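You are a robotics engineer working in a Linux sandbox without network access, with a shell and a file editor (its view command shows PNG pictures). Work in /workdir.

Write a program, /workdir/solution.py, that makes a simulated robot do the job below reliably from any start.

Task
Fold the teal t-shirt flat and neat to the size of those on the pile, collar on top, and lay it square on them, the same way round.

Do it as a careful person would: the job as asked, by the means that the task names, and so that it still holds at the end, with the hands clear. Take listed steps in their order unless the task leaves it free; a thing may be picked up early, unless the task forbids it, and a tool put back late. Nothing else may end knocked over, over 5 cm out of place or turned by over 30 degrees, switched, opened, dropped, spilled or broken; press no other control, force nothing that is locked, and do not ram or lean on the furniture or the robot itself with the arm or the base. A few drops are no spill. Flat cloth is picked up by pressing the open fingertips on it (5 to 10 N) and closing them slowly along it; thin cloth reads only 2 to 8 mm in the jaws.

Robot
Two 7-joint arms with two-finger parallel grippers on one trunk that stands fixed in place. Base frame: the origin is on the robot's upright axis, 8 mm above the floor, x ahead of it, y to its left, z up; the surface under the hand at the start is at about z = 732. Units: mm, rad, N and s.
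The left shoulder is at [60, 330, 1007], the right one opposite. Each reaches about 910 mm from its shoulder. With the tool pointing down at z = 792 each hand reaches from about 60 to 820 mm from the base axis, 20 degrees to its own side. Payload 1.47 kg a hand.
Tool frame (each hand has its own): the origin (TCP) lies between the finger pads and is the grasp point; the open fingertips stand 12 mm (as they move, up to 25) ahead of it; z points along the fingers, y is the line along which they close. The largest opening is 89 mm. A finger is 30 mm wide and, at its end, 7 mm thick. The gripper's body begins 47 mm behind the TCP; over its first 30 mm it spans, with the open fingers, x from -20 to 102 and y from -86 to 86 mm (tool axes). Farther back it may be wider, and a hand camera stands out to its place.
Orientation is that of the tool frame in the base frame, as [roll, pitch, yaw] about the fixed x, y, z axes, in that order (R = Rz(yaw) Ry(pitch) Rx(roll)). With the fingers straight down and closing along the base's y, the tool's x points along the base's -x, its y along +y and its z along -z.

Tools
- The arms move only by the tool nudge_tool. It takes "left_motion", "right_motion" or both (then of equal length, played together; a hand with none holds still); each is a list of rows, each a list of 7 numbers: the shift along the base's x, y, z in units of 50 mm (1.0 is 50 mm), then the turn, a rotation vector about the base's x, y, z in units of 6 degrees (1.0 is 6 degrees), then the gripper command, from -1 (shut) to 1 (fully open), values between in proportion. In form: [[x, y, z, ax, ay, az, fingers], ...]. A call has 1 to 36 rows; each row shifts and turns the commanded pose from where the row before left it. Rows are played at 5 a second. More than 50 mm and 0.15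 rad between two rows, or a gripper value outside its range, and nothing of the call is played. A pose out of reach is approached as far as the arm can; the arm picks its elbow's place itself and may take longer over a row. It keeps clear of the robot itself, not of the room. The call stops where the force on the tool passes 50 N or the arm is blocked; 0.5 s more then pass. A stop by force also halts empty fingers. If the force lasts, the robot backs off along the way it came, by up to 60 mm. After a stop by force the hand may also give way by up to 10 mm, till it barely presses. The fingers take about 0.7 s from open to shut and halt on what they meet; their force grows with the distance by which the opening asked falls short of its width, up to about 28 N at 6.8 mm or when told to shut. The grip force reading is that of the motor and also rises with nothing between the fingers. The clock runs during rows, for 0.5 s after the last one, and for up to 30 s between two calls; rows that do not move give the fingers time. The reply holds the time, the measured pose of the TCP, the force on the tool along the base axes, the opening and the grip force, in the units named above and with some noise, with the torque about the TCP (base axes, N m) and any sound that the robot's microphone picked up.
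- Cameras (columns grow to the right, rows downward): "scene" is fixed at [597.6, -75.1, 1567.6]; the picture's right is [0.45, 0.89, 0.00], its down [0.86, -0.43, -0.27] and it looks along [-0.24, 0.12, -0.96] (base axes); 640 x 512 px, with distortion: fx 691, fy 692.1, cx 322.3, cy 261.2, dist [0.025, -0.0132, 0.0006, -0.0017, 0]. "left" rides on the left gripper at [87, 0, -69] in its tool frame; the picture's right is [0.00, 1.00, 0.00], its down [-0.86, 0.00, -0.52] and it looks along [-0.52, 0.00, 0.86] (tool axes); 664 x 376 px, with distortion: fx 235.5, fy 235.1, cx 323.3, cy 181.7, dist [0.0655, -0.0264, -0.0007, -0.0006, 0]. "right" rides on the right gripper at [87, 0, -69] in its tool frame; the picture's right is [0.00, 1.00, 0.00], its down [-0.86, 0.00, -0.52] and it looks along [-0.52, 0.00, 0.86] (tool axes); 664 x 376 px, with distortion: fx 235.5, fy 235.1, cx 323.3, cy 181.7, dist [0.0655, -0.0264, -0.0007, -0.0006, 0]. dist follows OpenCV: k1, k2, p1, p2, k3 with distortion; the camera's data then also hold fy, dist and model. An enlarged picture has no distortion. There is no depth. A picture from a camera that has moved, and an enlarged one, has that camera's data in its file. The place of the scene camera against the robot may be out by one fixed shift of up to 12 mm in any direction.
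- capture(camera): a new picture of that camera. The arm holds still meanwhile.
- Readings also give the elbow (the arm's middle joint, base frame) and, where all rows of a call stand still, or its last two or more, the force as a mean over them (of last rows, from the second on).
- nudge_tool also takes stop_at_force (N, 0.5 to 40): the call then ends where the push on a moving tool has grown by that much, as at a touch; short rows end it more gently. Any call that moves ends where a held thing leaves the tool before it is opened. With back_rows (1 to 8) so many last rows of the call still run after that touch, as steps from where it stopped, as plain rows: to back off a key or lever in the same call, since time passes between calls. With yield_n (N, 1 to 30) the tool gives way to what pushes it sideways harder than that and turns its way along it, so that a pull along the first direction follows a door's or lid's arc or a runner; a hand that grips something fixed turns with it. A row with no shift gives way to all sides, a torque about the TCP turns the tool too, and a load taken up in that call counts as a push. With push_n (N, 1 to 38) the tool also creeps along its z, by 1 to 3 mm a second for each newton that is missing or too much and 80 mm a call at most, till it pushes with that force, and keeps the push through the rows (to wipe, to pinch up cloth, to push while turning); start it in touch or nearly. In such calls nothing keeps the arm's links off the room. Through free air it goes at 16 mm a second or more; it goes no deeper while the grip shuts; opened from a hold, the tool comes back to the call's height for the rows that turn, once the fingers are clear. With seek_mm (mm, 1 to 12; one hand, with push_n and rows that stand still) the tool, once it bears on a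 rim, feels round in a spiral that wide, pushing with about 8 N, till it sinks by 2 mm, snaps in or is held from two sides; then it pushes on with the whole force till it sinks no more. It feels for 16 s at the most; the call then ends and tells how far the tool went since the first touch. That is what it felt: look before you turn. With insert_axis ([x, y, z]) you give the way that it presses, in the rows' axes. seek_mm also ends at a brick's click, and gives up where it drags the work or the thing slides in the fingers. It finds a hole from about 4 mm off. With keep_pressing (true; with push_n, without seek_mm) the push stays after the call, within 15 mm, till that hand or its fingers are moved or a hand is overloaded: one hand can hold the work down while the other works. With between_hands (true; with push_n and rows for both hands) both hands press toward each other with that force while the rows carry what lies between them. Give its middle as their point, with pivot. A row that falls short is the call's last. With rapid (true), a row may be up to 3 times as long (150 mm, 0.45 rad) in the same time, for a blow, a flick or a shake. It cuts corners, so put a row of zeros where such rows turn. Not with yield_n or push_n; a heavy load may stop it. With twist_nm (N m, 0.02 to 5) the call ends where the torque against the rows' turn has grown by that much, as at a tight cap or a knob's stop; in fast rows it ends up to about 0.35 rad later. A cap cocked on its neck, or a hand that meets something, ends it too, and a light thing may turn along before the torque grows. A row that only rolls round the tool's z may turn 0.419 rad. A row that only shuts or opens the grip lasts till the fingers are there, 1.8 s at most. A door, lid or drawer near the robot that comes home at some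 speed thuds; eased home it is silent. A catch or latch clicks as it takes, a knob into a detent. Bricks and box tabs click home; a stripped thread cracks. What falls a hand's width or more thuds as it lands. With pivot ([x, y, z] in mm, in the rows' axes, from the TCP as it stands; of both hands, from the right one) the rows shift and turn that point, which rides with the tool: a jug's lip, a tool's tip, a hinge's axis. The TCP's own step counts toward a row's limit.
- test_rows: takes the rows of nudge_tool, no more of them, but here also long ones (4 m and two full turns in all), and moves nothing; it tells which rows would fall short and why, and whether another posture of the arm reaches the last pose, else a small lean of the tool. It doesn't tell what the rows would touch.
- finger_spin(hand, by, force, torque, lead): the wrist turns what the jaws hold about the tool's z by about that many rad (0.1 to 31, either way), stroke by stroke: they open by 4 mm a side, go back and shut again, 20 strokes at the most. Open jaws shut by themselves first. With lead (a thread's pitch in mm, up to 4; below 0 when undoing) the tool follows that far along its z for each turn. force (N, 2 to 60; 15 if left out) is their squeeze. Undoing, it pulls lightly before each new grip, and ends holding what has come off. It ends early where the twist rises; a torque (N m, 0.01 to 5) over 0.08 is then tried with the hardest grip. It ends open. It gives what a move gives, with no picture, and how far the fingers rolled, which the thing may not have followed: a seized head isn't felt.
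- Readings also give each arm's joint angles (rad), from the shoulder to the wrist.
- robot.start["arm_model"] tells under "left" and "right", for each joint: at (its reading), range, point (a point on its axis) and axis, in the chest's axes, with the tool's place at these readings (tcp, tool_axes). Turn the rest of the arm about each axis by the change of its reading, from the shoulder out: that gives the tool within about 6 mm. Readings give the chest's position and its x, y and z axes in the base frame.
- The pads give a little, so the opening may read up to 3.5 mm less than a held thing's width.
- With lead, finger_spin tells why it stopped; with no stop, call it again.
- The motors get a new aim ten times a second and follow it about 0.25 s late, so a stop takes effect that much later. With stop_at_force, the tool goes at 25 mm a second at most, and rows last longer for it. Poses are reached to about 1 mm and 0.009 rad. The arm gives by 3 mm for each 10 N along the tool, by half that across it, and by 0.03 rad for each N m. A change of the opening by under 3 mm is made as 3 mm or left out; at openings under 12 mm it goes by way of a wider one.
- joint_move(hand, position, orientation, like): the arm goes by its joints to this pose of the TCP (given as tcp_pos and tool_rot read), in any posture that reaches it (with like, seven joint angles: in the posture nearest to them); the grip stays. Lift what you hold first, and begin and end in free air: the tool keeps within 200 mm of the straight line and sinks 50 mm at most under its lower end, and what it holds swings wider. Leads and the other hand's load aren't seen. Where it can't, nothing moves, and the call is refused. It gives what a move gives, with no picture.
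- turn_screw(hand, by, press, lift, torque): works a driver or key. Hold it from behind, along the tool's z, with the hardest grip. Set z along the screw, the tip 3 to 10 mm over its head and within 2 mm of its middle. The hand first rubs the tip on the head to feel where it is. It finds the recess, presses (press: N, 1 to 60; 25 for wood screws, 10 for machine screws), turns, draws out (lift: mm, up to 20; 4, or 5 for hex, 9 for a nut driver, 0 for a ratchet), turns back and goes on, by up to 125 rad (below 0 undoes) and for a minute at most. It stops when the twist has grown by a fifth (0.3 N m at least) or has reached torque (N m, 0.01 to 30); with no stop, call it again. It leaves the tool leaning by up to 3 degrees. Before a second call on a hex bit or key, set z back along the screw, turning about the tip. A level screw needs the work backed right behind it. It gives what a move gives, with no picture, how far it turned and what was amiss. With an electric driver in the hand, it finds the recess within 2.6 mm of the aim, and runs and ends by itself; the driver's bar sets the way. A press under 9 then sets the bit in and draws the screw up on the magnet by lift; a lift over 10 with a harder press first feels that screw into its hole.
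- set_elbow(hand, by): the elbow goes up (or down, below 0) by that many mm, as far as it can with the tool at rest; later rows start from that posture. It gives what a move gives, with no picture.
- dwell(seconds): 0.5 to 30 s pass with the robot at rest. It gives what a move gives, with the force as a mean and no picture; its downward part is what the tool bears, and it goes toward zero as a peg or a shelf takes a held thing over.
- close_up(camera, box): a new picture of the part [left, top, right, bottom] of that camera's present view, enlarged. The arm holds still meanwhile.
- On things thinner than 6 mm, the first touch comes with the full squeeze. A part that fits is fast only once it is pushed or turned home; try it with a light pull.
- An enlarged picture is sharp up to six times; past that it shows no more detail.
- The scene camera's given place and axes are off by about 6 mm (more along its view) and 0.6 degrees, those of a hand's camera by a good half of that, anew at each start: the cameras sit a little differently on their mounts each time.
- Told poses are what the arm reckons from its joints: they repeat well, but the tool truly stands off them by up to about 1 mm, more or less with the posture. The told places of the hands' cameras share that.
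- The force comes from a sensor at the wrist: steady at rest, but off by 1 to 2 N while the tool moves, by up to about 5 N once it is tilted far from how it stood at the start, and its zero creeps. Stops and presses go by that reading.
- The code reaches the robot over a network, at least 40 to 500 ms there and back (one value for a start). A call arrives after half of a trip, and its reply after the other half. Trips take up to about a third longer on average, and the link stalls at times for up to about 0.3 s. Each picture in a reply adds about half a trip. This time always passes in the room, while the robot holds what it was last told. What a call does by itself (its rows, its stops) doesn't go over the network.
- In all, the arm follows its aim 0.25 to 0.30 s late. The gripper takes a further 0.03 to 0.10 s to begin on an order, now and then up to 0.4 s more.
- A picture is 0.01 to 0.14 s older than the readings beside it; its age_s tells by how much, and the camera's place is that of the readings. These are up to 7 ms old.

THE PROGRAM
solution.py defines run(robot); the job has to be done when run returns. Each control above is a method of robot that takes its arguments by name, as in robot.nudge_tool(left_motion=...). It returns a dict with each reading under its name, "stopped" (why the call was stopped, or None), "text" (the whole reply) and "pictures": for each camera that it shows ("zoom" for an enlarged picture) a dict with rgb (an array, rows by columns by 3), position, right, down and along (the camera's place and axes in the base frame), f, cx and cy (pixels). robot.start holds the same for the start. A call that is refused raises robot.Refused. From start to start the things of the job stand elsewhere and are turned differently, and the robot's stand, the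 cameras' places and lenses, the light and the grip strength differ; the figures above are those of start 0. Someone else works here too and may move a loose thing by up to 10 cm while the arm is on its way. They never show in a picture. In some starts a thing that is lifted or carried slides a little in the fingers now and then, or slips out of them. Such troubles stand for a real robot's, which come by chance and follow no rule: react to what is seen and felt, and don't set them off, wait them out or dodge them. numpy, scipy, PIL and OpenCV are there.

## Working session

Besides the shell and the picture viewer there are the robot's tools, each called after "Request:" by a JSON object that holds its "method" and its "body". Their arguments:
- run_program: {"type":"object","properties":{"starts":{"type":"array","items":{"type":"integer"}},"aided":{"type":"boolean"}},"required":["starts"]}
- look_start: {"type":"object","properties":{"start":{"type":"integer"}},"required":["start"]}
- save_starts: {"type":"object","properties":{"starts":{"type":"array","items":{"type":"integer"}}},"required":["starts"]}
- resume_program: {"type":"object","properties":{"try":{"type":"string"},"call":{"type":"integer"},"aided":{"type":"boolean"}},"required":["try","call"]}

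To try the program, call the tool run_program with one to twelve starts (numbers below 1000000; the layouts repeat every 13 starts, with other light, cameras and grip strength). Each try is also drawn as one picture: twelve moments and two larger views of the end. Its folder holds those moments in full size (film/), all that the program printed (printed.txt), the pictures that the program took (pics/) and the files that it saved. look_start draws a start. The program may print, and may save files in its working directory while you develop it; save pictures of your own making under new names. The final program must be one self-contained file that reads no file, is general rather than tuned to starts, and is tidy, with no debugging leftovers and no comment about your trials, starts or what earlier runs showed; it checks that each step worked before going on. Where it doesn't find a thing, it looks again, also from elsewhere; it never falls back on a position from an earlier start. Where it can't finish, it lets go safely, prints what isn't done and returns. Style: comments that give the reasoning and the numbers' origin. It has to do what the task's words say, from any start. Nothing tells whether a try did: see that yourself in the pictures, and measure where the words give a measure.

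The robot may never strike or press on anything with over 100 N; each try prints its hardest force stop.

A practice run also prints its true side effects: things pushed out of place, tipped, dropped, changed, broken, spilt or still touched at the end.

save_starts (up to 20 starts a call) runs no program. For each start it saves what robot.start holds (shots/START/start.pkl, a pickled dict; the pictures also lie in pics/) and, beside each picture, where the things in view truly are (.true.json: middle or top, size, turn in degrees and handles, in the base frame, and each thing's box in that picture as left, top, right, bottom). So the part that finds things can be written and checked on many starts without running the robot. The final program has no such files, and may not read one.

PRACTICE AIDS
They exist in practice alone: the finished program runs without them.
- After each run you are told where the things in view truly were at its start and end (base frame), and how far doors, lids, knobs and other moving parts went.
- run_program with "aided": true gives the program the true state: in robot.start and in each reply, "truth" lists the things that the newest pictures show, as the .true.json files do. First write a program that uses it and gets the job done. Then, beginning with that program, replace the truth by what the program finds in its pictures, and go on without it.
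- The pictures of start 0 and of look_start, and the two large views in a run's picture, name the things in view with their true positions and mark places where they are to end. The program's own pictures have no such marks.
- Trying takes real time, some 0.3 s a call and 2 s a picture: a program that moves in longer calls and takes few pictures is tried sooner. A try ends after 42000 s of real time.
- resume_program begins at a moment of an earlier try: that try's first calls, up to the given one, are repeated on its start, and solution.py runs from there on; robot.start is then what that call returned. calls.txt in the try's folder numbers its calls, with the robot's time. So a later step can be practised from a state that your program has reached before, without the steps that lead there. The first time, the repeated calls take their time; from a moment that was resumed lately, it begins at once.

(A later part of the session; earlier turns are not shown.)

View /workdir/runs/022_start13/film.png

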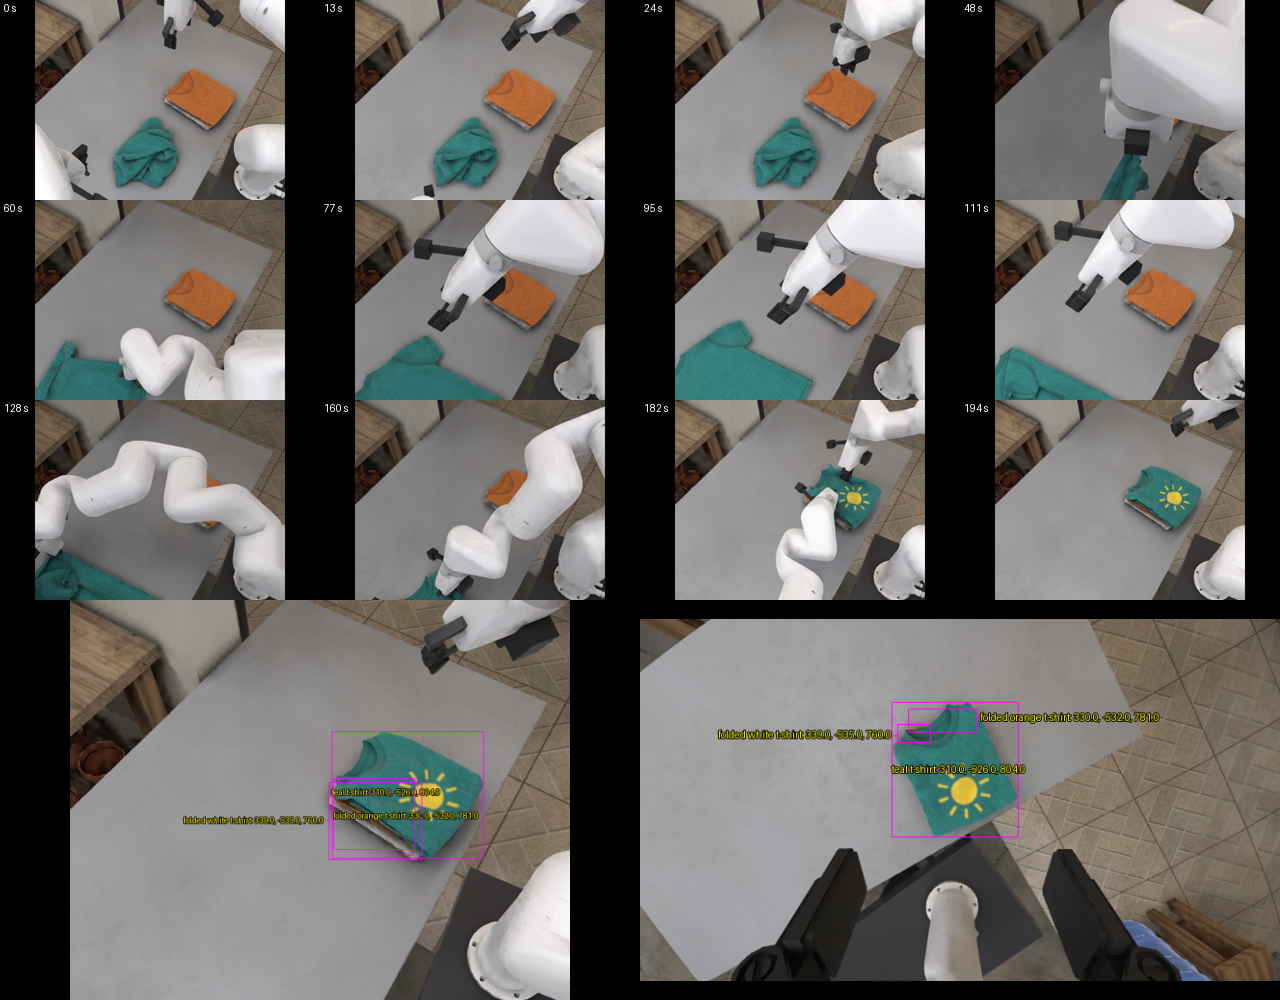

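```bash
cd /workdir && for d in $(ls -d runs/02[12]_* | sort -V); do echo -n "${d#runs/} "; grep -E "\] widths" $d/log.txt | sed -E 's/^\[[^]]*\] widths//' | tr -d ',' | tr '\n' '|'; echo; done | grep "\["; grep -h "out of reach" runs/02*/log.txt | sed 's/^[^!]*! //' | cut -c1-230 | tail -6
```

```text
021_start0  3.67 435.69 [[69 76 79 81 82] [151 154 155 227 163]]| 2.42 432.18 [[83 82 85 89 84] [78 83 84 88 85]]|
021_start1  1.96 428.63 [[91 89 88 84 90] [157 157 157 190 154]]| 2.52 428.36 [[91 91 90 88 88] [90 92 90 86 84]]|
021_start3  2.48 429.34 [[80 85 87 87 88] [151 155 158 245 175]]| 2.55 430.36 [[80 85 90 90 84] [80 85 90 85 82]]|
021_start5  2.56 428.93 [[157 160 159 234 159] [157 158 159 238 177]]| 2.29 430.48 [[96 91 89 84 87] [155 158 159 238 175]]| 2.15 431.85 [[89 86 87 85 84] [89 88 85 84 82]]|
021_start6  3.68 430.01 [[74 80 78 80 84] [152 152 152 238 168]]| 2.79 426.37 [[81 82 84 86 86] [81 85 86 83 80]]|
021_start7  3.27 428.16 [[79 83 83 82 83] [148 157 158 234 170]]| 2.95 429.18 [[83 85 82 85 83] [74 83 84 84 80]]|
021_start9  2.41 426.47 [[74 82 83 83 84] [152 156 158 251 152]]| 2.29 431.22 [[84 87 80 80 83] [82 84 80 82 76]]|
021_start11  3.35 433.18 [[85 82 79 78 79] [153 154 155 222 171]]| 2.41 432.32 [[87 87 86 91 82] [85 90 90 87 84]]|
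021_start12  1.76 432.99 [[82 89 86 85 85] [154 157 156 231 169]]| 1.5 433.04 [[83 90 87 86 84] [87 88 87 87 86]]|
021_start13  2.68 426.18 [[88 91 92 88 92] [157 159 159 242 156]]| 5.04 430.9 [[87 94 101 100 91] [92 96 98 93 84]]|
022_start0  3.96 434.51 [[83 84 80 82 85] [148 155 153 230 169]]| 2.92 430.87 [[92 92 86 87 88] [72 92 93 88 86]]|
022_start1  4.39 435.74 [[77 85 88 87 88] [147 154 160 224 162]]| 3.35 433.19 [[82 88 89 86 86] [76 83 86 89 89]]|
022_start3  10.91 435.88 [[88 92 92 90 90] [144 156 156 236 170]]|
022_start4  2.7 437.4 [[84 85 83 83 83] [150 155 153 233 172]]| 3.08 434.61 [[88 93 94 96 91] [90 94 94 94 96]]|
022_start5  1.47 431.69 [[86 89 87 87 92] [155 156 158 238 170]]| 2.32 435.02 [[87 87 86 86 87] [88 85 87 85 83]]|
022_start6  3.47 429.88 [[81 85 82 80 82] [150 154 152 233 168]]| 2.86 429.75 [[85 87 85 82 82] [83 88 85 84 81]]|
022_start7  4.72 433.34 [[86 87 83 68 50] [152 155 156 231 175]]| 6.03 434.57 [[84 85 82 65 48] [86 87 86 85 82]]|
022_start8  2.65 436.5 [[87 87 84 83 84] [160 152 153 230 169]]| 13.2 436.55 [[90 89 86 87 86] [70 82 86 90 89]]|
022_start9  1.59 430.86 [[94 93 89 87 91] [155 157 159 227 170]]| 1.45 433.78 [[91 90 88 91 90] [89 90 90 89 86]]|
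022_start10  7.38 428.01 [[123 131 139 155 131] [148 154 154 240 163]]|
022_start11  3.28 428.76 [[81 86 83 82 75] [154 153 152 220 165]]| 2.82 430.41 [[85 91 90 91 83] [84 89 92 90 88]]|
022_start13  1.93 435.99 [[90 94 92 88 90] [154 156 158 226 178]]| 2.08 436.0 [[91 91 91 91 91] [91 91 91 91 89]]|
right hand out of reach, approached as far as the arm can: row 4 (row 4: joint 1 at its end (1 is at the shoulder); short by 8.0 mm and 0.017 rad)
right hand out of reach, approached as far as the arm can: row 3 (row 3: joint 1 at its end (1 is at the shoulder); short by 9.0 mm and 0.0 rad)
left hand out of reach, approached as far as the arm can: row 21 (row 21: the arm is stretched; short by 10.0 mm and 0.0 rad)
left hand out of reach, approached as far as the arm can: row 7 (row 7: the arm would meet the other arm; short by 7.0 mm and 0.052 rad)
right hand out of reach, approached as far as the arm can: row 12 (row 12: the arm is stretched; short by 34.0 mm and 0.052 rad)
right hand out of reach, approached as far as the arm can: row 1 (row 1: the arm is stretched; short by 33.0 mm and 0.052 rad)
```

```bash
cd /workdir && wc -l src/*.py && cat src/00_head.py src/05_dbg.py src/20_arms.py
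```

```text
   74 src/00_head.py
   57 src/05_dbg.py
  145 src/10_see.py
  250 src/20_arms.py
  166 src/30_shirt.py
  456 src/40_bench.py
  411 src/50_job.py
   68 src/59_xlib.py
    9 src/60_x.py
   12 src/70_resume.py
   31 src/80_x.py
 1679 total
import contextlib
import functools
import itertools

import cv2
import numpy as np
from scipy import ndimage, optimize
from scipy.spatial import cKDTree
from scipy.spatial.transform import Rotation

HANDS = ("left", "right")
OTHER = {"left": "right", "right": "left"}
UP = np.array([0.0, 0.0, 1.0])


class Setback(Exception):
    """A step did not work; the shirt can be taken up again from where it lies."""


class OutOfReach(Setback):
    """A step cannot be done in the way asked; nothing has moved."""


class GiveUp(Exception):
    """The job cannot be finished."""


# ------------------------------------------------------------------ geometry

def norm(v):
    return np.linalg.norm(v, axis=-1)


def unit(v):
    return np.asarray(v, float) / max(norm(v), 1e-9)


def direction(angle):
    return np.stack([np.cos(angle), np.sin(angle)], -1)


def bearing(v):
    v = np.asarray(v)
    return np.arctan2(v[..., 1], v[..., 0])


def wrap(angle):
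    return (angle + np.pi) % (2 * np.pi) - np.pi


def leftward(v):
    """v turned by a quarter turn, anticlockwise as seen from above."""
    v = np.asarray(v)
    return np.stack([-v[..., 1], v[..., 0]], -1)


def turn(axis, angle):
    return Rotation.from_rotvec(np.asarray(axis, float) * angle).as_matrix()


def turn_between(start, end):
    return Rotation.from_matrix(end @ start.T).as_rotvec()


def swing(towards, angle):
    """The turn that swings downward-pointing fingertips towards a level direction."""
    return turn([towards[1], -towards[0], 0.0], angle)


def tool(heading, lean=0.0):
    """Fingers down, camera side towards heading, tips swung that way by lean."""
    return swing(direction(heading), lean) @ turn(UP, heading) @ np.diag([1.0, -1.0, -1.0])


import time as _time, pickle as _pickle
_T0 = _time.time()
_DBG = dict(n=0, calls=0, sim=0.0, truth=None)
def log(*a):
    with open('log.txt', 'a') as f:
        with np.printoptions(precision=2, suppress=True, linewidth=200):
            print(f"[{_time.time()-_T0:5.0f} {_DBG['sim']:5.1f} c{_DBG['calls']}]", *[np.round(np.clip(x, -9999, 9999)).astype(int).tolist() if isinstance(x, np.ndarray) and x.size and np.abs(x).max() > 20 else (round(float(x), 2) if isinstance(x, (float, np.floating)) else x) for x in a], file=f)
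def note(reply):
    _DBG['calls'] += 1
    _DBG['sim'] = reply.get('time', _DBG['sim'])
    for t in reply.get('truth') or []:
        if 'teal' in t['name']: _DBG['truth'] = t
        if 'orange' in t['name']: _DBG['pile'] = t
def dump(name, obj):
    _pickle.dump(obj, open(name + '.pkl', 'wb'))
def show(name, top, rgb, lines=(), points=()):
    im = np.ascontiguousarray(rgb[..., ::-1]).copy()
    for l in lines:
        cv2.polylines(im, [np.round(top.pixel(np.asarray(l)[..., :2])).astype(np.int32)], True, (0, 255, 255), 1)
    for p in points:
        cv2.circle(im, tuple(int(v) for v in np.round(top.pixel(np.asarray(p)[:2]))), 4, (255, 0, 255), 1)
    t = _DBG['truth']
    if t:
        for p, c in zip(t['own_corners'] + [t['neck']], [(0, 0, 255), (0, 0, 255), (255, 0, 0), (255, 0, 0), (255, 255, 255)]):
            cv2.circle(im, tuple(int(v) for v in np.round(top.pixel(np.array(p[:2])))), 2, c, -1)
        log('truth', name, {k: v for k, v in t.items() if k not in ('name', 'box')})
    _DBG['n'] += 1
    cv2.imwrite(f"v{_DBG['n']:02d}_{name}.jpg", im.transpose(1, 0, 2)[::-1, ::-1], [cv2.IMWRITE_JPEG_QUALITY, 92])


VARIANTS = {}
def record(job, sight, picture, hand, height):
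    name = _DBG.get('name', 'heap')
    log('look', name, sight.area, sight.print_area, sight.whole)
    show(name, sight.top, sight.rgb, [], []); dump(f"s{_DBG['n']:02d}", dict(mask=np.packbits(sight.mask), origin=sight.top.origin, truth=_DBG['truth'], z=job.z, name=name, print_area=sight.print_area, call=_DBG['calls'] + 1,
        table=job.table_edge, pile=(job.pile.origin, job.pile.angle), pile_height=job.pile_height, hands=job.hands, where=job.where, shirt=_DBG.get('shirt')))
    px = project(picture, np.c_[sight.edge, np.full(len(sight.edge), job.z + height)]); px = px[px[:, 0] > -5000]
    lo, hi = np.maximum(px.min(0) - 16, 0), np.minimum(px.max(0) + 16, (663, 375))
    cv2.imwrite(f"z{_DBG['n']:02d}_{name}.jpg", job.arms.picture(hand, [int(v) for v in (*lo, *hi)])['rgb'][..., ::-1])
def side_view(job, hand):
    target = job.at(job.pile.origin, 50)
    job.arms.go([({hand: job.arms.viewpoint(hand, job.at(job.pile.place((200, 110)), 290), target)}, BRISK)])
    p = job.arms.picture(hand); c = project(p, target[None])[0]; r = 150 * p['f'] / norm(target - p['position'])
    cv2.imwrite(f"z{_DBG['n']:02d}_xside.jpg", job.arms.picture(hand, [int(v) for v in (max(c[0]-1.3*r, 0), max(c[1]-r, 0), min(c[0]+1.3*r, 663), min(c[1]+r, 375))])['rgb'][..., ::-1])
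    job.arms.go([(job.viewpoints(job.pile.origin, hand), BRISK)])


def spy(job, name, step):
    hand = OTHER[list(step)[0]]
    if hand not in job.hands: return
    target = list(step.values())[0].point - 40 * UP
    eye = job.at((min(target[0], 520) - 150, target[1] + 380), 330)
    job.arms.go([({hand: job.arms.viewpoint(hand, eye, target)}, BRISK)])
    p = job.arms.picture(hand); c = project(p, target[None])[0]; r = 150 * p['f'] / norm(target - p['position'])
    cv2.imwrite(f"z{_DBG['n']:02d}_x{name}.jpg", job.arms.picture(hand, [int(v) for v in (max(c[0]-1.3*r, 0), max(c[1]-r, 0), min(c[0]+1.3*r, 663), min(c[1]+r, 375))])['rgb'][..., ::-1])


# ----------------------------------------------------------------------- arms

WIDE = 89.0                             # the jaws' largest opening
TIP = np.array([0.0, 0.0, 24.5])        # the shut fingertips, in tool axes
FINGER_HALF = 15.0                      # half a finger's width
LENS = np.array([87.0, 0.0, -69.0])     # the hand camera, in tool axes
# Balls that enclose the fingers, the gripper, the wrist and the camera: x, y, z from the tips, and radius.
HAND_SHAPE = np.array([(0, 12, -15, 20), (0, -12, -15, 20), (0, 25, -48, 26), (0, -25, -48, 26),
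                       (0, 40, -88, 34), (0, -40, -88, 34), (0, 22, -130, 44), (0, -22, -130, 44),
                       (0, 0, -180, 46), (0, 0, -230, 50), (0, 0, -280, 56),
                       (94, 0, -110, 34), (58, 0, -155, 22)], float)
HAND_GAP = 8.0                          # the least room left between the two hands
WRIST_TURN = 2.3                        # of the wrist's 3.05 rad either way; the arm's posture uses up the rest
STRAIGHT = np.eye(3)                    # no turn
CARRY, BRISK = 45.0, 90.0               # mm a row: with cloth in the jaws, and with empty hands


def shortening(opening):
    """How far the fingertips draw back as they open: they swing on 55 mm links, straight at 18 mm."""
    return 54.4 - np.sqrt(55.0 ** 2 - (opening / 2 - 9) ** 2)


class Pose:
    """Where a hand's fingertips are, how the tool is turned and how far the jaws are open."""

    def __init__(self, point, rot, opening):
        self.point, self.rot, self.opening = np.asarray(point, float), rot, opening

    @property
    def tcp(self):
        return self.point - self.rot @ TIP

    def moved(self, shift=0.0, opening=None):
        return Pose(self.point + shift, self.rot, self.opening if opening is None else opening)

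    def lowest(self):
        """Height of the lowest corner of the fingertips and of the gripper's body."""
        tips = [(x, y * (self.opening / 2 + 7), -shortening(self.opening))
                for x in (-FINGER_HALF, FINGER_HALF) for y in (-1, 1)]
        body = [(x, y, -47 - TIP[2]) for x in (-20, 102) for y in (-86, 86)]
        return self.point[2] + np.min(np.array(tips + body) @ self.rot[2])

    def resting(self, z):
        """The pose, raised or lowered till its lowest corner is at z."""
        return self.moved((z - self.lowest()) * UP)

    def gap(self, other):
        """Clear distance between two hands; the robot's own check leaves out grippers and cameras."""
        mine, theirs = (pose.point + HAND_SHAPE[:, :3] @ pose.rot.T for pose in (self, other))
        return np.min(norm(mine[:, None] - theirs) - HAND_SHAPE[:, 3:] - HAND_SHAPE[:, 3])

    def towards(self, other, share):
        return Pose(self.point + (other.point - self.point) * share,
                    turn(turn_between(self.rot, other.rot), share) @ self.rot,
                    self.opening + (other.opening - self.opening) * share)


class Arms:
    """Moves the hands along paths. A path is a list of legs: ({hand: Pose}, mm a row)."""

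    def __init__(self, robot):
        self.robot = robot
        self.state = robot.start
        self.aim = {hand: self.measured(hand) for hand in HANDS}
        for hand in HANDS: #D
            if self.aim[hand].opening < 15 and self.state[hand + '_finger_force'] > 5: self.aim[hand].opening = 0 #D
        note(robot.start); _DBG['calls'] = 0 #D
        self.floor = 870.0  # the least height for a wrist's middle; set when the table has been felt
        self.shoulder = {}
        for hand in HANDS:
            model = robot.start["arm_model"][hand]
            joints = np.array(model["point"])
            self.shoulder[hand] = joints[0] + self.state["chest position"]
        # Both arms are built alike. 20 mm are kept back from the stretched arm's span.
        self.span = norm(joints[3] - joints[0]) + norm(joints[4] - joints[3]) - 20
        hand_axis, from_wrist = np.array(model["tool_axes"][2]), np.array(model["tcp"]) - joints[4]
        self.hand_length = from_wrist @ hand_axis + TIP[2]
        self.hand_offset = norm(np.cross(from_wrist, hand_axis))

    def measured(self, hand):
        rot = Rotation.from_euler("xyz", self.state[hand + "_tool_rot"]).as_matrix()
        return Pose(self.state[hand + "_tcp_pos"] + rot @ TIP, rot, self.state[hand + "_gripper_width"])

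    def force(self, hand):
        return np.array(self.state[hand + "_contact_force"])

    def holds(self, hand):
        """Empty jaws shut to nothing; the thinnest pinch of cloth keeps them about 2 mm apart."""
        return self.aim[hand].opening == 0 and self.state[hand + "_gripper_width"] > 0.7

    def easy_posture(self, hand, pose):
        """Joint angles near those that reach a pose with the elbow up, which leaves every joint most room."""
        sign = self.robot.start["arm_model"][hand]["axis"][0][2]
        return [float(sign * bearing(pose.point - self.shoulder[hand])), 0, 0, 1.8, 0, 1.2, 0]

    def cramped(self, hand):
        """Whether the elbow has swung so far aside that one more errand could take a joint to its end."""
        off = np.subtract(self.state[hand + "_joint angles"], self.easy_posture(hand, self.aim[hand]))
        return np.abs(off[[0, 2]]).max() > 1.0

    # What the arms can reach

    def outward(self, hand, point):
        return unit(point[:2] - self.shoulder[hand][:2])

    def stretch(self, hand, pose):
        """Distance from shoulder to wrist, which sits off the tool's axis on the shoulder's side."""
        rel = pose.point - self.hand_length * pose.rot[:, 2] - self.shoulder[hand]
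        along = rel @ pose.rot[:, 2]
        return np.hypot(along, norm(rel - along * pose.rot[:, 2]) - self.hand_offset)

    def wrist_height(self, pose):
        return pose.point[2] - self.hand_length * pose.rot[2, 2] - self.hand_offset * norm(pose.rot[:2, 2])

    def reaches(self, hand, pose):
        return self.stretch(hand, pose) <= self.span

    def lean_needed(self, hand, places, z):
        """The outward lean, in degrees, that lets the fingertips reach these places; 999 if none does."""
        leans = np.radians(np.arange(0, 91, 5))
        rise = z - self.shoulder[hand][2] + self.hand_length * np.cos(leans) - self.hand_offset * np.sin(leans)
        reach = self.hand_length * np.sin(leans) + self.hand_offset * np.cos(leans)
        reach = np.where(np.abs(rise) < self.span, reach + np.sqrt(np.abs(self.span ** 2 - rise ** 2)), 0)
        last = np.argmax(reach) + 1
        distance = norm(np.asarray(places)[..., :2] - self.shoulder[hand][:2])
        lean = np.interp(distance, reach[:last], np.degrees(leans[:last]), right=999)
        return np.where(distance < 250, 999, lean)  # nearer than this the hand meets its own arm's foot

    def eased(self, hand, pose):
        """The pose, with the tool leant outward as far as it must be to get there."""
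        step = swing(self.outward(hand, pose.point), np.radians(3))
        while not self.reaches(hand, pose):
            leant = Pose(pose.point, step @ pose.rot, pose.opening)
            if self.wrist_height(leant) < self.floor or self.stretch(hand, leant) > self.stretch(hand, pose):
                break
            pose = leant
        return pose

    def viewpoint(self, hand, eye, target):
        """The pose that sees target from eye, or from as near to eye as the arm gets."""
        eye = np.array(eye, float)
        for _ in range(40):
            outward = self.outward(hand, eye)
            sight = unit(target - eye)
            # With 24 degrees of lean the spot under the camera lies in the picture's finger-free part.
            rot = swing(unit(sight[:2]), np.arccos(-sight[2])) @ tool(bearing(outward), np.radians(24))
            pose = Pose(eye + rot @ (TIP - LENS), rot, WIDE)
            if self.reaches(hand, pose):
                break
            eye -= np.append(15 * outward, 3)
        return pose

    # Moving

    @staticmethod
    def row(a, b):
        return [*((b.tcp - a.tcp) / 50).tolist(), *(np.degrees(turn_between(a.rot, b.rot)) / 6).tolist(),
                float(np.clip(2 * b.opening / WIDE - 1, -1, 1))]

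    def rows(self, path, whole=False):
        """The path as rows for each hand (with whole, one row a leg), and the poses in which it ends."""
        now = {hand: self.aim[hand] for poses, _ in path for hand in poses}
        rows = {hand: [] for hand in now}
        for poses, pace in path:
            count = 1
            for hand, pose in poses.items():
                angle = norm(turn_between(now[hand].rot, pose.rot))
                way = norm(pose.point - now[hand].point) + TIP[2] * angle
                jaws = abs(pose.opening - now[hand].opening)
                # A plain row may turn 0.15 rad, a rapid one more; the jaws make about 30 mm in a row.
                count = max(count, way / pace, angle / (0.24 if pace > CARRY else 0.14), jaws / 30)
            count = 1 if whole else int(np.ceil(count - 1e-6))
            for hand, start in now.items():
                steps = [start.towards(poses.get(hand, start), k / count) for k in range(count + 1)]
                rows[hand] += [self.row(a, b) for a, b in zip(steps, steps[1:])]
            now.update(poses)
        return rows, now

    def hands_clear(self, path):
        now = dict(self.aim)
        for poses, _ in path:
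            for share in (0.33, 0.66, 1):
                left, right = (now[hand].towards(poses.get(hand, now[hand]), share) for hand in HANDS)
                if left.gap(right) < HAND_GAP:
                    return False
            now.update(poses)
        return True

    def can(self, path):
        """Whether the robot finds the whole path in reach and clear of itself."""
        rows, _ = self.rows(path[:36], whole=True)
        try:
            text = self.robot.test_rows(**{hand + "_motion": rows[hand] for hand in rows})["text"]
        except self.robot.Refused as refusal:
            text = str(refusal)
        note({}); 'every row' in text or log('test', text) #D
        return "every row is in reach" in text

    def go(self, path, **options):
        """Plays a path; returns why it was stopped, or None."""
        rows, ends = self.rows(path)
        if max(pace for _, pace in path) > CARRY:
            options["rapid"] = True
        for first in range(0, max(map(len, rows.values())), 36):
            self.state = self.robot.nudge_tool(
                **{hand + "_motion": rows[hand][first:first + 36] for hand in rows}, **options)
            note(self.state) #D
            stopped = self.state["stopped"] or ("an arm fell short" if "out of reach" in self.state["text"] else None)
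            if stopped:
                break
        for hand, end in ends.items():
            # Rows count from the commanded pose. Where a hand was stopped, that is where it stands.
            there = self.measured(hand)
            short = norm(there.point - end.point) > 8 or norm(turn_between(there.rot, end.rot)) > 0.06
            log(' ', hand[0], len(rows[hand]), there.point, 'w', there.opening, 'F', self.force(hand), 'q', np.array(self.state[hand + '_joint angles']).round(1), *(('SHORT', there.point - end.point, norm(turn_between(there.rot, end.rot))) if short else ())) #D
            self.aim[hand] = there.moved(opening=end.opening) if short or stopped else end
        extra = [l for l in self.state['text'].split('\n') if not l.startswith(('left_', 'right_', 'chest', 'time', 'left joints', 'right joints', 'truth'))] #D
        if extra: log('   !', ' / '.join(extra).split('; the commanded')[0][:300]) #D
        return stopped

    def swing_to(self, hand, pose):
        """Goes to a pose by the joints, into the easy posture."""
        self.state = self.robot.joint_move(
            hand=hand, position=pose.tcp.tolist(), like=self.easy_posture(hand, pose),
            orientation=Rotation.from_matrix(pose.rot).as_euler("xyz").tolist())
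        note(self.state); log('  jm', hand, np.array(self.state[hand + '_joint angles']).round(1)) #D
        self.aim[hand] = self.measured(hand).moved(opening=self.aim[hand].opening)

    # Seeing

    def picture(self, hand, box=None):
        """A picture of a hand camera, whole or enlarged; "clear" marks what its fingers do not hide."""
        reply = self.robot.capture(camera=hand) if box is None else self.robot.close_up(camera=hand, box=box)
        note(reply) #D
        picture = balanced(reply["pictures"][hand if box is None else "zoom"])
        return dict(picture, clear=self.clear_of_fingers(hand, picture))

    def clear_of_fingers(self, hand, picture):
        pose = self.measured(hand)
        clear = np.ones(picture["rgb"].shape[:2], np.uint8)
        for side in (-1, 1):
            # A finger and its links, a few mm too large: (half width, thickness, distance from the tip).
            shape = [(x * half, side * (pose.opening / 2 + y), z - shortening(pose.opening))
                     for half, thick, z in ((19, 12, 3), (20, 20, -35), (22, 40, -60))
                     for x in (-1, 1) for y in (-5, thick)]
            pixels = project(dict(picture, dist=np.zeros(5)), pose.point + np.array(shape) @ pose.rot.T)
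            cv2.fillConvexPoly(clear, cv2.convexHull(np.rint(pixels).astype(np.int32)), 0)
        return clear > 0
```

```bash
cd /workdir && cat src/50_job.py | head -420
```

```text
# -------------------------------------------------------------------- the job

V = dict(u=165, sbite=18, hemu=88, cuffu=(87, 85), cend=16, top=130, hbite=26, hend=16, short=26, rounds=9, stroke=25, over=12, slack=10, cu=52, grow=6, rake=0.25, low=12, open=44, margin=35, tries=1, back=1.06, sag=55, behind=20, one=False, lift=45, obite=40, ov=0.5, mess=None) #D


class Lay:
    """Where cloth is trailed out: its held edge ends at origin, and it runs off from there along `along`."""

    def __init__(self, origin, line, side):
        # line points from the right hand to the left; the cloth lies to its left (side 1) or right (-1).
        self.origin, self.line, self.side = origin, line, side
        self.along = direction(line + side * np.pi / 2)

    def place(self, left, back):
        return self.origin + np.multiply.outer(back, self.along) + np.multiply.outer(left, direction(self.line))


class Job(Bench):

    # Spreading the shirt out

    def folding_effort(self, spot):
        """How hard it is to fold a flat shirt whose own point (u, v) lies at spot(u, v)."""
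        cost = sum(weight * self.effort(spot(u, v), spot(-u, v)) for weight, u, v in ((0.5, 65, 395), (0.2, 65, 30)))
        for hem, cuff in ((spot(side * HEM[0], 35), spot(side * 225, 310)) for side in (1, -1)):
            cost += 0.3 * np.minimum(self.effort(hem, cuff), 80 + self.effort(hem) + self.effort(cuff))
        return cost

    def places_to_lay(self, shape, span, sides, later):
        """Where cloth of this shape can be laid, best first. later(lay) is the cost of the next steps there."""
        arms = self.arms
        depth = shape[:, 1].max()
        cover = traced(shape, 45)
        cover = np.vstack([cover, (cover + cover.mean(0)) / 2])
        places = self.plan.xy[::3, ::3].reshape(-1, 2)
        places = places[(self.room(places) > -15) & (self.effort(places) < 200)]
        found = []
        for line, side in itertools.product(np.radians(np.arange(20, 161, 10)), sides):
            lay = Lay(places, line, side)
            under = Lay(places[:, None], line, side).place(*cover.T)
            cost = later(lay) + 3 * np.maximum(55 - self.plan.read(self.off_pile, under).min(1), 0)
            cost += np.maximum(45 - self.plan.read(self.on_table, under).min(1), 0) ** 2 / 25
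            ends, starts = ([lay.place(left, back) for left in (span / 2, -span / 2)] for back in (0, 0.95 * depth + 25))
            for hand, end, start in zip(HANDS, ends, starts):
                cost += 0.5 * arms.lean_needed(hand, end, self.z) + 0.1 * arms.lean_needed(hand, start, self.z + depth)
                cost += np.abs(norm(end - arms.shoulder[hand][:2]) - 520) / 100
            cost += 200 * np.maximum(0.35 - self.abreast(*starts), 0) + 60 * (1 - self.abreast(*ends))
            found.append((cost.min(), Lay(places[np.argmin(cost)], line, side)))
        found.sort(key=lambda option: option[0])
        log('lays', [(int(c), int(np.degrees(l.line)), int(l.side)) for c, l in found[:5]]) #D
        return [lay for cost, lay in found[:6] if cost < 600]

    def spread(self, spots, depth, lays, give, heap=False, back=0.95):
        """Lifts the shirt by two spots (the left hand's first), pulls them apart by up to `give`, and trails it out."""
        arms = self.arms
        if not all(spots):
            raise OutOfReach("the hands cannot get to the cloth there")
        left, right = (grips[0].place for grips in spots)
        span, middle, first = norm(left - right), (left + right) / 2, np.pi / 2 + wrap(bearing(left - right) - np.pi / 2)
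        top, run = depth + 30, back * depth

        def step(grip, centre, line, span, height):
            place = centre + (span if grip.hand == "left" else -span) / 2 * direction(line)
            return place, height, self.twisted(grip, place, line - first)

        def over(grip, back, span, height):
            return step(grip, lay.place(0, back), lay.line, span, height)

        def trail(grip, span):
            # The last step goes back a little, or what hangs ahead of the fingers would be tucked under.
            return [over(grip, back, span, height) for back, height in
                    ((run, depth), (run - 0.37 * depth, 0.52 * depth), (run - 0.95 * depth + 65, 50), (-V['over'], 35), (0, 7))]

        def route(_, grip):
            start = lay.place(0, run)
            return [(grip.place, 25, STRAIGHT)] + [
                step(grip, middle + (start - middle) * share, first + (lay.line - first) * share, span - 8, top * share ** 0.6)
                for share in (0.33, 0.66, 1)] + trail(grip, span)[1::2]

        for lay in lays:
            try:
                grips, steps = self.choose(spots, route, tests=4)
                break
            except OutOfReach:
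                continue
        else:
            raise OutOfReach("there is no place in reach to lay the shirt")
        log('lay', lay.origin, np.degrees(lay.line), lay.along, span) #D

        def poses(*both):
            return {hand: self.held(grip, *mine) for (hand, grip), mine in zip(grips.items(), both)}

        self.pinch(grips, steps, heap)
        self.go([(steps[0], 30)] + [(lifted, 60) for lifted in steps[1:4]])
        self.check_hold(HANDS)
        # 2.5 N pulls the edge straight. The hands run on a little, and a pinch lets go at about 6 N.
        arms.go([(poses(*(over(grip, run, min(span + give, 520), top) for grip in grips.values())), 4)],
                stop_at_force=2.5)
        self.check_hold(HANDS)
        span = norm(np.subtract(*(arms.aim[hand].point + arms.aim[hand].rot @ grips[hand].spot for hand in HANDS))) - V['slack']
        log('span', span) #D
        path = [(poses(*both), CARRY) for both in zip(*(trail(grip, span) for grip in grips.values()))]
        self.where = lay.place(0, depth / 2)
        self.go(path + self.release(path[-1][0], [-lay.along] * 2, 22))
        return lay

    def face_down(self, sight, left, right):
        """The sides of the line between two held places on which the shirt may be laid, to come face down."""
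        side = leftward(unit(left - right)) @ (sight.centre - left)
        if abs(side) < 90:  # it is still a heap
            return 1, -1
        return [-np.sign(side) if sight.print_area > 500 else np.sign(side)]

    def by_corners(self, sight, corners, heap):
        spots = []
        for hand, corner in zip(HANDS, corners):
            inward = sight.inward(corner)
            spots.append(self.grips(corner + 16 * inward, leftward(inward), 50, 1.35, sweep=False, hands=[hand])
                         if heap else self.edge_grips(corner, inward, 30, 1.0, hands=[hand]))
        # Held wide, as by its sleeves, a shirt hangs less deep than by its hem.
        span, depth = (380, 370) if heap else (450, 350) if norm(corners[0] - corners[1]) > 350 else (270, NECK[1])
        shape = OUTLINE if span == 270 else np.array([(-1, 0), (1, 0), (0.8, 1), (-0.8, 1)]) * (span / 2 + 30, depth - 20)

        # It is taken by its other end next, so the end that is held now may lie right at the table's edge.
        lays = self.places_to_lay(np.maximum(shape - (0, 20), (-999, 30 if span == 270 else 0)), span, self.face_down(sight, *corners),
                                  lambda lay: 0.7 * self.effort(lay.place(150, depth - 50), lay.place(-150, depth - 50)))
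        return self.spread(spots, depth, lays, 260, heap=True)

    def corner_pairs(self, sight, trailing):
        """Pairs of corners to take a shapeless shirt by, best first.

        What hung lowest, and now trails, is the shirt's other end, so taking its two corners soon leads to the hem."""
        pairs = sorted(itertools.combinations([tip for tip, _ in sight.tips()], 2), key=lambda pair: -norm(pair[0] - pair[1]))
        if trailing is not None:
            pairs.insert(0, [sight.edge[np.argmax(sight.edge @ (trailing + side * leftward(trailing)))] for side in (0.8, -0.8)])
        return [(a, b) for a, b in pairs if norm(a - b) > 120][:6]

    def by_shoulders(self, sight, shoulders, neck):
        """Hung by its shoulders, the shirt loses its twists and its sleeves fall out."""
        span = norm(shoulders[0] - shoulders[1])
        depth = np.interp(span / 2, (NECK[0], CUFF_TOP[0]), (NECK[1], CUFF_TOP[1])) + 10
        shape = (0, depth - 15) - np.clip(OUTLINE, (-230, 0), (230, NECK[1]))
        spots = [self.edge_grips(place, unit(neck.place((0, -330)) - place), V['sbite'], 1.0, hands=[hand])
                 for hand, place in zip(HANDS, shoulders)]
        lays = self.places_to_lay(shape, span, self.face_down(sight, *shoulders),
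                                  lambda lay: self.folding_effort(lambda u, v: lay.place(u, depth - 15 - v)))
        return self.spread(spots, depth, lays, 70, back=V['back'])

    def fetch(self, sight):
        """Lifts the shirt with one hand, by whatever corner it reaches, and sets it down in easy reach."""
        for corner in sorted((tip for tip, _ in sight.tips()), key=self.effort):
            inward = sight.inward(corner)
            if V['mess'] is not None: corner = sight.centre + V['mess']; V['mess'] = None #D
            with contextlib.suppress(OutOfReach):
                grips, steps = self.choose(
                    [self.grips(corner + 25 * inward, leftward(inward), 50, 1.35, sweep=False)],
                    lambda _, grip: [(place, height, STRAIGHT) for place, height in ((grip.place, 80), (sight.centre, 520))])
                self.pinch(grips, steps, heap=True)
                self.go([(step, CARRY) for step in steps])
                return self.let_go()
        raise GiveUp("the hands cannot get to the shirt")

    def open_out(self, sight, ways):
        """Spreads the shirt in the first of these ways that is in reach; returns that way and where the shirt trails."""
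        for step, pair, more in ways:
            _DBG['name'] = step.__name__[3:]; log('by', _DBG['name']) #D
            with contextlib.suppress(OutOfReach):
                return step, step(sight, pair if self.hands_for(*pair) == HANDS else pair[::-1], more).along
        _DBG['name'] = 'fetch'; log('by fetch') #D
        self.fetch(sight)
        return self.fetch, None

    def flatten(self):
        """Gets the shirt flat and face down where it can be folded; returns the sight of it and its frame."""
        trailing, hung = None, 0
        for _ in range(V['rounds']):
            sight, ways = self.look(), []
            if neck := sight.neck():
                shirt, miss = fit_outline(sight.edge, BODY_TRACE, [Frame(neck.place((0, -NECK[1])), neck.angle)])
                effort = self.folding_effort(lambda u, v: shirt.place((u, v)))
                log('flat?', miss, min(sight.reach(shirt, (side, 0), 200, 380) for side in (1, -1)), effort, sight.area, self.room(shirt.place(OUTLINE)).min()) #D
                # A flat body misses its outline by 2 to 3 mm, one with a tucked corner by 4. What hanging does not cure
                # is put up with in the end. A curled sleeve does no harm, as it ends up inside the folds.
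                if (miss < 2.8 + 0.7 * hung and sight.print_area < 300
                        and effort < 250 and self.room(shirt.place(OUTLINE)).min() > -10):
                    return sight, shirt
                trailing = -neck.along
                if hung < 4:
                    ways.append((self.by_shoulders, sight.beside(neck, V['u']), neck))
            ways += [(self.by_corners, pair, trailing is None) for pair in self.corner_pairs(sight, trailing)]
            if V['mess'] is not None: ways = [] #D
            try:
                step, trailing = self.open_out(sight, ways)
                hung = hung + 1 if step == self.by_shoulders else 0
            except Setback as setback:
                log('setback', setback) #D
                self.let_go()
                trailing = None
        self.look() #D
        raise GiveUp("the shirt would not lie flat")

    # Folding

    def fold(self, spots, creases, way, top, end, tilt, stroke, attempt, draw=0.0):
        """Carries spots along `way`, each to its mirror image in its crease, and strokes them down there.

        With draw, the whole shirt is first pulled that far the other way."""
        def route(number, grip):
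            radius = (creases[number] - grip.place) @ way
            height = top or 15 + 0.5 * radius
            steps = [(grip.place + (2 * radius * share - draw) * way, rise * height + (1 - rise) * end[number] * (share > 0.5),
                      swing(-way, tilt * min(1, 1.5 * share)))
                     for share, rise in ((0.03, 0.3), (0.15, 0.7), (0.35, 1), (0.65, 1), (0.85, 0.7), (0.97, 0.3), (1, 0))]
            return [(grip.place - back * way, 20, STRAIGHT) for back in (0, draw) if draw] + steps

        grips, steps = self.choose(spots, route)
        self.pinch(grips, steps, deeper=0.7 * attempt)
        self.go([(step, 35) for step in steps])
        self.check_hold(grips)
        self.go(self.release(steps[-1], [way] * 2, stroke))

    def see_folded(self, shirt, sides):
        """Checks that the shirt lies flat with just these sides folded in; returns the sight of it and its frame."""
        sight = self.look(6)
        unmoved = np.all([side * BODY_TRACE[:, 0] < 70 for side in (0, *sides)], 0)
        creases = [(side * V['hemu'], v) for side in sides for v in range(10, 400, 20)]
        shirt, miss = fit_outline(sight.edge, np.vstack([BODY_TRACE[unmoved], *creases]),
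                                  [shirt, Frame(sight.centre - 210 * shirt.along, shirt.angle)])
        own = shirt.own(sight.edge)
        log('widths', miss, np.ptp(own[:, 1]), np.array([[sight.reach(shirt, (s, 0), v - 10, v + 10) for v in (15, 100, 200, 300, 385)] for s in (1, -1)])) #D
        reaches = {side: np.max(side * own[:, 0]) for side in (1, -1)}
        if (miss > 6.5 or abs(np.ptp(own[:, 1]) - NECK[1]) > 22
                or any(reach > WIDTH / 2 + 12 if side in sides else reach < 150 for side, reach in reaches.items())):
            raise Setback("a side is not folded as it should be")
        return sight, shirt

    def fold_side(self, side, sight, shirt, attempt):
        out = side * shirt.across
        own = shirt.own(sight.edge)
        cuff = own[np.argmax(side * own[:, 0] * (own[:, 1] > 230))]
        edges = [sight.edge_along(shirt.place((side * 110, v)), out) for v in (45 + 15 * attempt, np.clip(cuff[1] - 10, 295, 345))]
        log('side', [shirt.own(e).round() for e in edges]) #D
        spots = [self.edge_grips(edge, -out, 18 + 5 * attempt) for edge in edges]
        creases = [shirt.place((side * u, 0)) for u in (V['hemu'], V['cuffu'][side < 0])]
        ends = [7, 9 if side > 0 else V['cend']]
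        if attempt < 2:
            with contextlib.suppress(OutOfReach):
                return self.fold(spots, creases, -out, None, ends, 0.5, 18, attempt)
        for k in (0, 1):
            self.fold(spots[k:k + 1], creases[k:], -out, None, ends[k:], 0.5, 18, attempt)

    def fold_in_half(self, sight, shirt, attempt):
        # The strip's own middle line, from its two ends.
        ends = [shirt.place(((sight.reach(shirt, (1, 0), v - 30, v + 30) - sight.reach(shirt, (-1, 0), v - 30, v + 30)) / 2, v))
                for v in (60, 350)]
        strip = Frame(sight.edge_along(ends[0], -shirt.along), bearing(ends[1] - ends[0]))
        neck = sight.reach(strip, (0, 1), -70, 70)
        edges = [sight.edge_along(strip.place((side * (sight.reach(strip, (side, 0), 360, 390) - 19), 350)), strip.along)
                 for side in (1, -1)]
        beyond = NECK[1] - CORNER[1] + V['short']
        crease = strip.place((0, (neck - beyond) / 2))
        draw = min(range(0, 161, 40), key=lambda draw: draw / 5 + self.effort(*strip.place([(72, draw - 50), (-72, draw - 50)])) ** 2 / 200)
        log('half', neck, draw, [strip.own(e).round() for e in edges]) #D
        self.where = strip.place((0, 80 + draw))
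        spots = [self.edge_grips(edge, -strip.along, V['hbite'] + 4 * attempt, 1.15) for edge in edges]
        for draw in (draw, draw / 2, draw + 40):
            with contextlib.suppress(OutOfReach):
                return self.fold(spots, [crease] * 2, -strip.along, V['top'], [V['hend']] * 2, 0, 28, attempt, draw)
        raise OutOfReach("the hands cannot fold the shirt in half where it lies")

    def see_packet(self, angle):
        """Checks that the shirt is folded to the pile's size, print up; returns the sight of it and its frame."""
        sight = self.look(10)
        packet, miss = fit_outline(sight.edge, traced(FOLDED, 5), [Frame(sight.centre, angle)])
        size = np.ptp(packet.own(sight.edge), axis=0)
        log('size', size, miss, sight.print_area, sight.area / size.prod()) #D
        if sight.area < 0.85 * size.prod() or np.abs(size - (WIDTH, LENGTH)).max() > 24 or sight.print_area < 1000:
            raise Setback("the folded shirt is not the size and shape of the others")
        return sight, packet

    # Putting it on the pile

    def carry_to_pile(self, sight, packet, attempt):
        fold = -sight.reach(packet, (0, -1), -60, 60)
        length = sight.reach(packet, (0, 1), -70, 70) - fold
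        drop = 412 - length - V['margin']
        edges = [sight.edge_along(packet.place((side * 50, fold + drop)), side * packet.across) for side in (1, -1)]
        packet = Frame(packet.place((packet.own(np.mean(edges, 0))[0], fold)), packet.angle)
        goal = Frame(self.pile.place((0, -length / 2 - 3)), self.pile.angle)
        twist, half, height = wrap(goal.angle - packet.angle), norm(edges[0] - edges[1]) / 2, self.pile_height
        log('packet', length, 2 * half, np.degrees(twist)) #D

        def route(number, grip):
            u = (V['cu'] + V['grow']) * (1 - 2 * number)
            steps = [(packet.place((u, drop * np.cos(a) + 25 * np.sin(a))), 10 + drop * np.sin(a), STRAIGHT) for a in (0.15, 0.6, 1.1)]
            for share in (0, 0.33, 0.66, 1):
                frame = Frame(packet.place((0, 20)) * (1 - share) + goal.place((0, -V['behind'])) * share, packet.angle + twist * share)
                steps.append((frame.place((u, 0)), drop + height + 35, turn(UP, twist * share)))
            return steps + [(goal.place((u, drop * np.cos(a) - V['behind'] * np.sin(a))), height + V['low'] + (drop - V['sag']) * np.sin(a), turn(UP, twist))
                            for a in (1.57, 1.1, 0.7, 0.35, 0.12, 0)]

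        grips, steps = self.choose([self.edge_grips(edge, -side * packet.across, half - V['cu'], 0.4, rake=V['rake'])
                                    for side, edge in zip((1, -1), edges)], route)
        self.pinch(grips, steps, layers=3, deeper=0.7 * attempt)
        self.go([(step, 35) for step in steps[:7]])
        self.check_hold(grips)
        if attempt < 2 and self.pile_moved(self.arms.picture(self.nearer(goal.origin)), 12):
            self.go([(step, 30) for step in steps[5::-1]] + self.release(steps[0], [packet.across, -packet.across], V['stroke'], V['open']))
            self.measure_pile()
            raise Setback("the pile has been moved")
        self.go([(step, 30) for step in steps[7:]])
        self.where = self.pile.origin
        self.go(self.release(steps[-1], [goal.across, -goal.across], V['stroke'], V['open']))

    def draw_onto_pile(self, sight, packet, attempt):
        """With one hand: takes the side next to the pile by its middle, and draws the shirt up over the pile's edge."""
        side = -np.sign(self.pile.own(sight.centre)[0])
        own = packet.own(sight.edge)
        packet = Frame(packet.place((own.min(0) + own.max(0)) / 2), packet.angle)
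        edge = sight.edge_along(packet.place((0, (V['ov'] - 0.5) * LENGTH - 8)), side * packet.across)
        twist = turn(UP, wrap(self.pile.angle - packet.angle))

        def route(_, grip):
            u, v = packet.own(grip.place)
            high = self.pile_height + V['lift']
            return [(grip.place + 10 * side * packet.across, 30, STRAIGHT)] + [
                (self.pile.place((u - side * back, v)), height, twist) for back, height in
                ((215, high), (100, high), (50, high - 12), (15, self.pile_height + 20), (0, self.pile_height + V['low']))]

        grips, steps = self.choose([self.edge_grips(edge, -side * packet.across, V['obite'], 0.3, rake=V['rake'])], route)
        self.pinch(grips, steps, layers=3, deeper=0.7 * attempt)
        self.go([(step, 25) for step in steps[:2]])
        spy(self, 'drag1', steps[1]) #D
        self.check_hold(grips)
        self.go([(step, 25) for step in steps[2:3]]); spy(self, 'drag2', steps[2]) #D
        self.go([(step, 25) for step in steps[2:]])
        self.where = self.pile.origin
        self.go(self.release(steps[-1], [side * self.pile.across], V['stroke'], V['open']))

    def stack(self, sight, packet):
        def see():
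            return self.see_packet(self.pile.angle)

        # Turned, its corners sweep 145 mm. The arms work best together straight ahead of the trunk.
        goal = self.free_place(sight.centre, 160, lambda places: (len(self.hands) - 1) * places[:, 1] ** 2 / 250)
        self.slide(sight, goal, wrap(self.pile.angle - packet.angle))
        self.measure_pile()
        seen = see()
        try:
            if V['one']: raise OutOfReach #D
            self.insist(self.carry_to_pile, seen, see)
        except OutOfReach:
            sight, packet = see()
            beside = self.pile.place((np.sign(self.pile.own(sight.centre)[0]) * (WIDTH + 90), -10))
            self.slide(sight, beside, wrap(self.pile.angle - packet.angle))
            self.insist(self.draw_onto_pile, see(), see)

    def see_stacked(self):
        _DBG['name'] = 'placed' #D
        sight = self.look(self.pile_height + 10, self.nearer(self.pile.origin))
        own = self.pile.own(sight.edge)
        log('placed', own.min(0), own.max(0), sight.area / np.ptp(own, axis=0).prod()) #D
        side_view(self, self.nearer(self.pile.origin)) #D

    # The whole job

    def insist(self, step, seen, see):
        """Does a step. After a setback it is tried again, as long as see() finds the shirt as it was before."""
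        for attempt in range(3):
            try:
                return step(*seen, attempt)
            except OutOfReach:
                raise
            except Setback as setback:
                log('setback', setback); _DBG['name'] = 'again' #D
                self.let_go()
                seen = see()
        raise Setback("the hands keep missing the cloth")

    def fold_and_stack(self):
        sight, shirt = self.flatten()
        _DBG['shirt'] = (shirt.origin.tolist(), float(shirt.angle)) #D
        folded = []
        for side in (1, -1):
            self.insist(functools.partial(self.fold_side, side), (sight, shirt), lambda: self.see_folded(shirt, folded))
            folded.append(side)
            _DBG['name'] = f'side{side}' #D
            sight, shirt = self.see_folded(shirt, folded)
        self.insist(self.fold_in_half, (sight, shirt), lambda: self.see_folded(shirt, folded))
        _DBG['name'] = 'half' #D
        self.stack(*self.see_packet(shirt.angle + np.pi))
        self.see_stacked()


def run(robot):
    V.update(VARIANTS.get(round(10 * robot.start['pictures']['scene']['position'][0]), {})); log('variant', V) #D
    job = Job(robot)
    try:
        job.survey()
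        for _ in range(V['tries']):
            try:
                return job.fold_and_stack()
            except Setback as setback:
                log('restart', setback); _DBG['name'] = 'restart' #D
                trouble = setback
                job.let_go()
    except (Setback, GiveUp) as reason:
        import traceback; log(traceback.format_exc()) #D
        trouble = reason
        job.let_go()
    print("Not done:", trouble)
```

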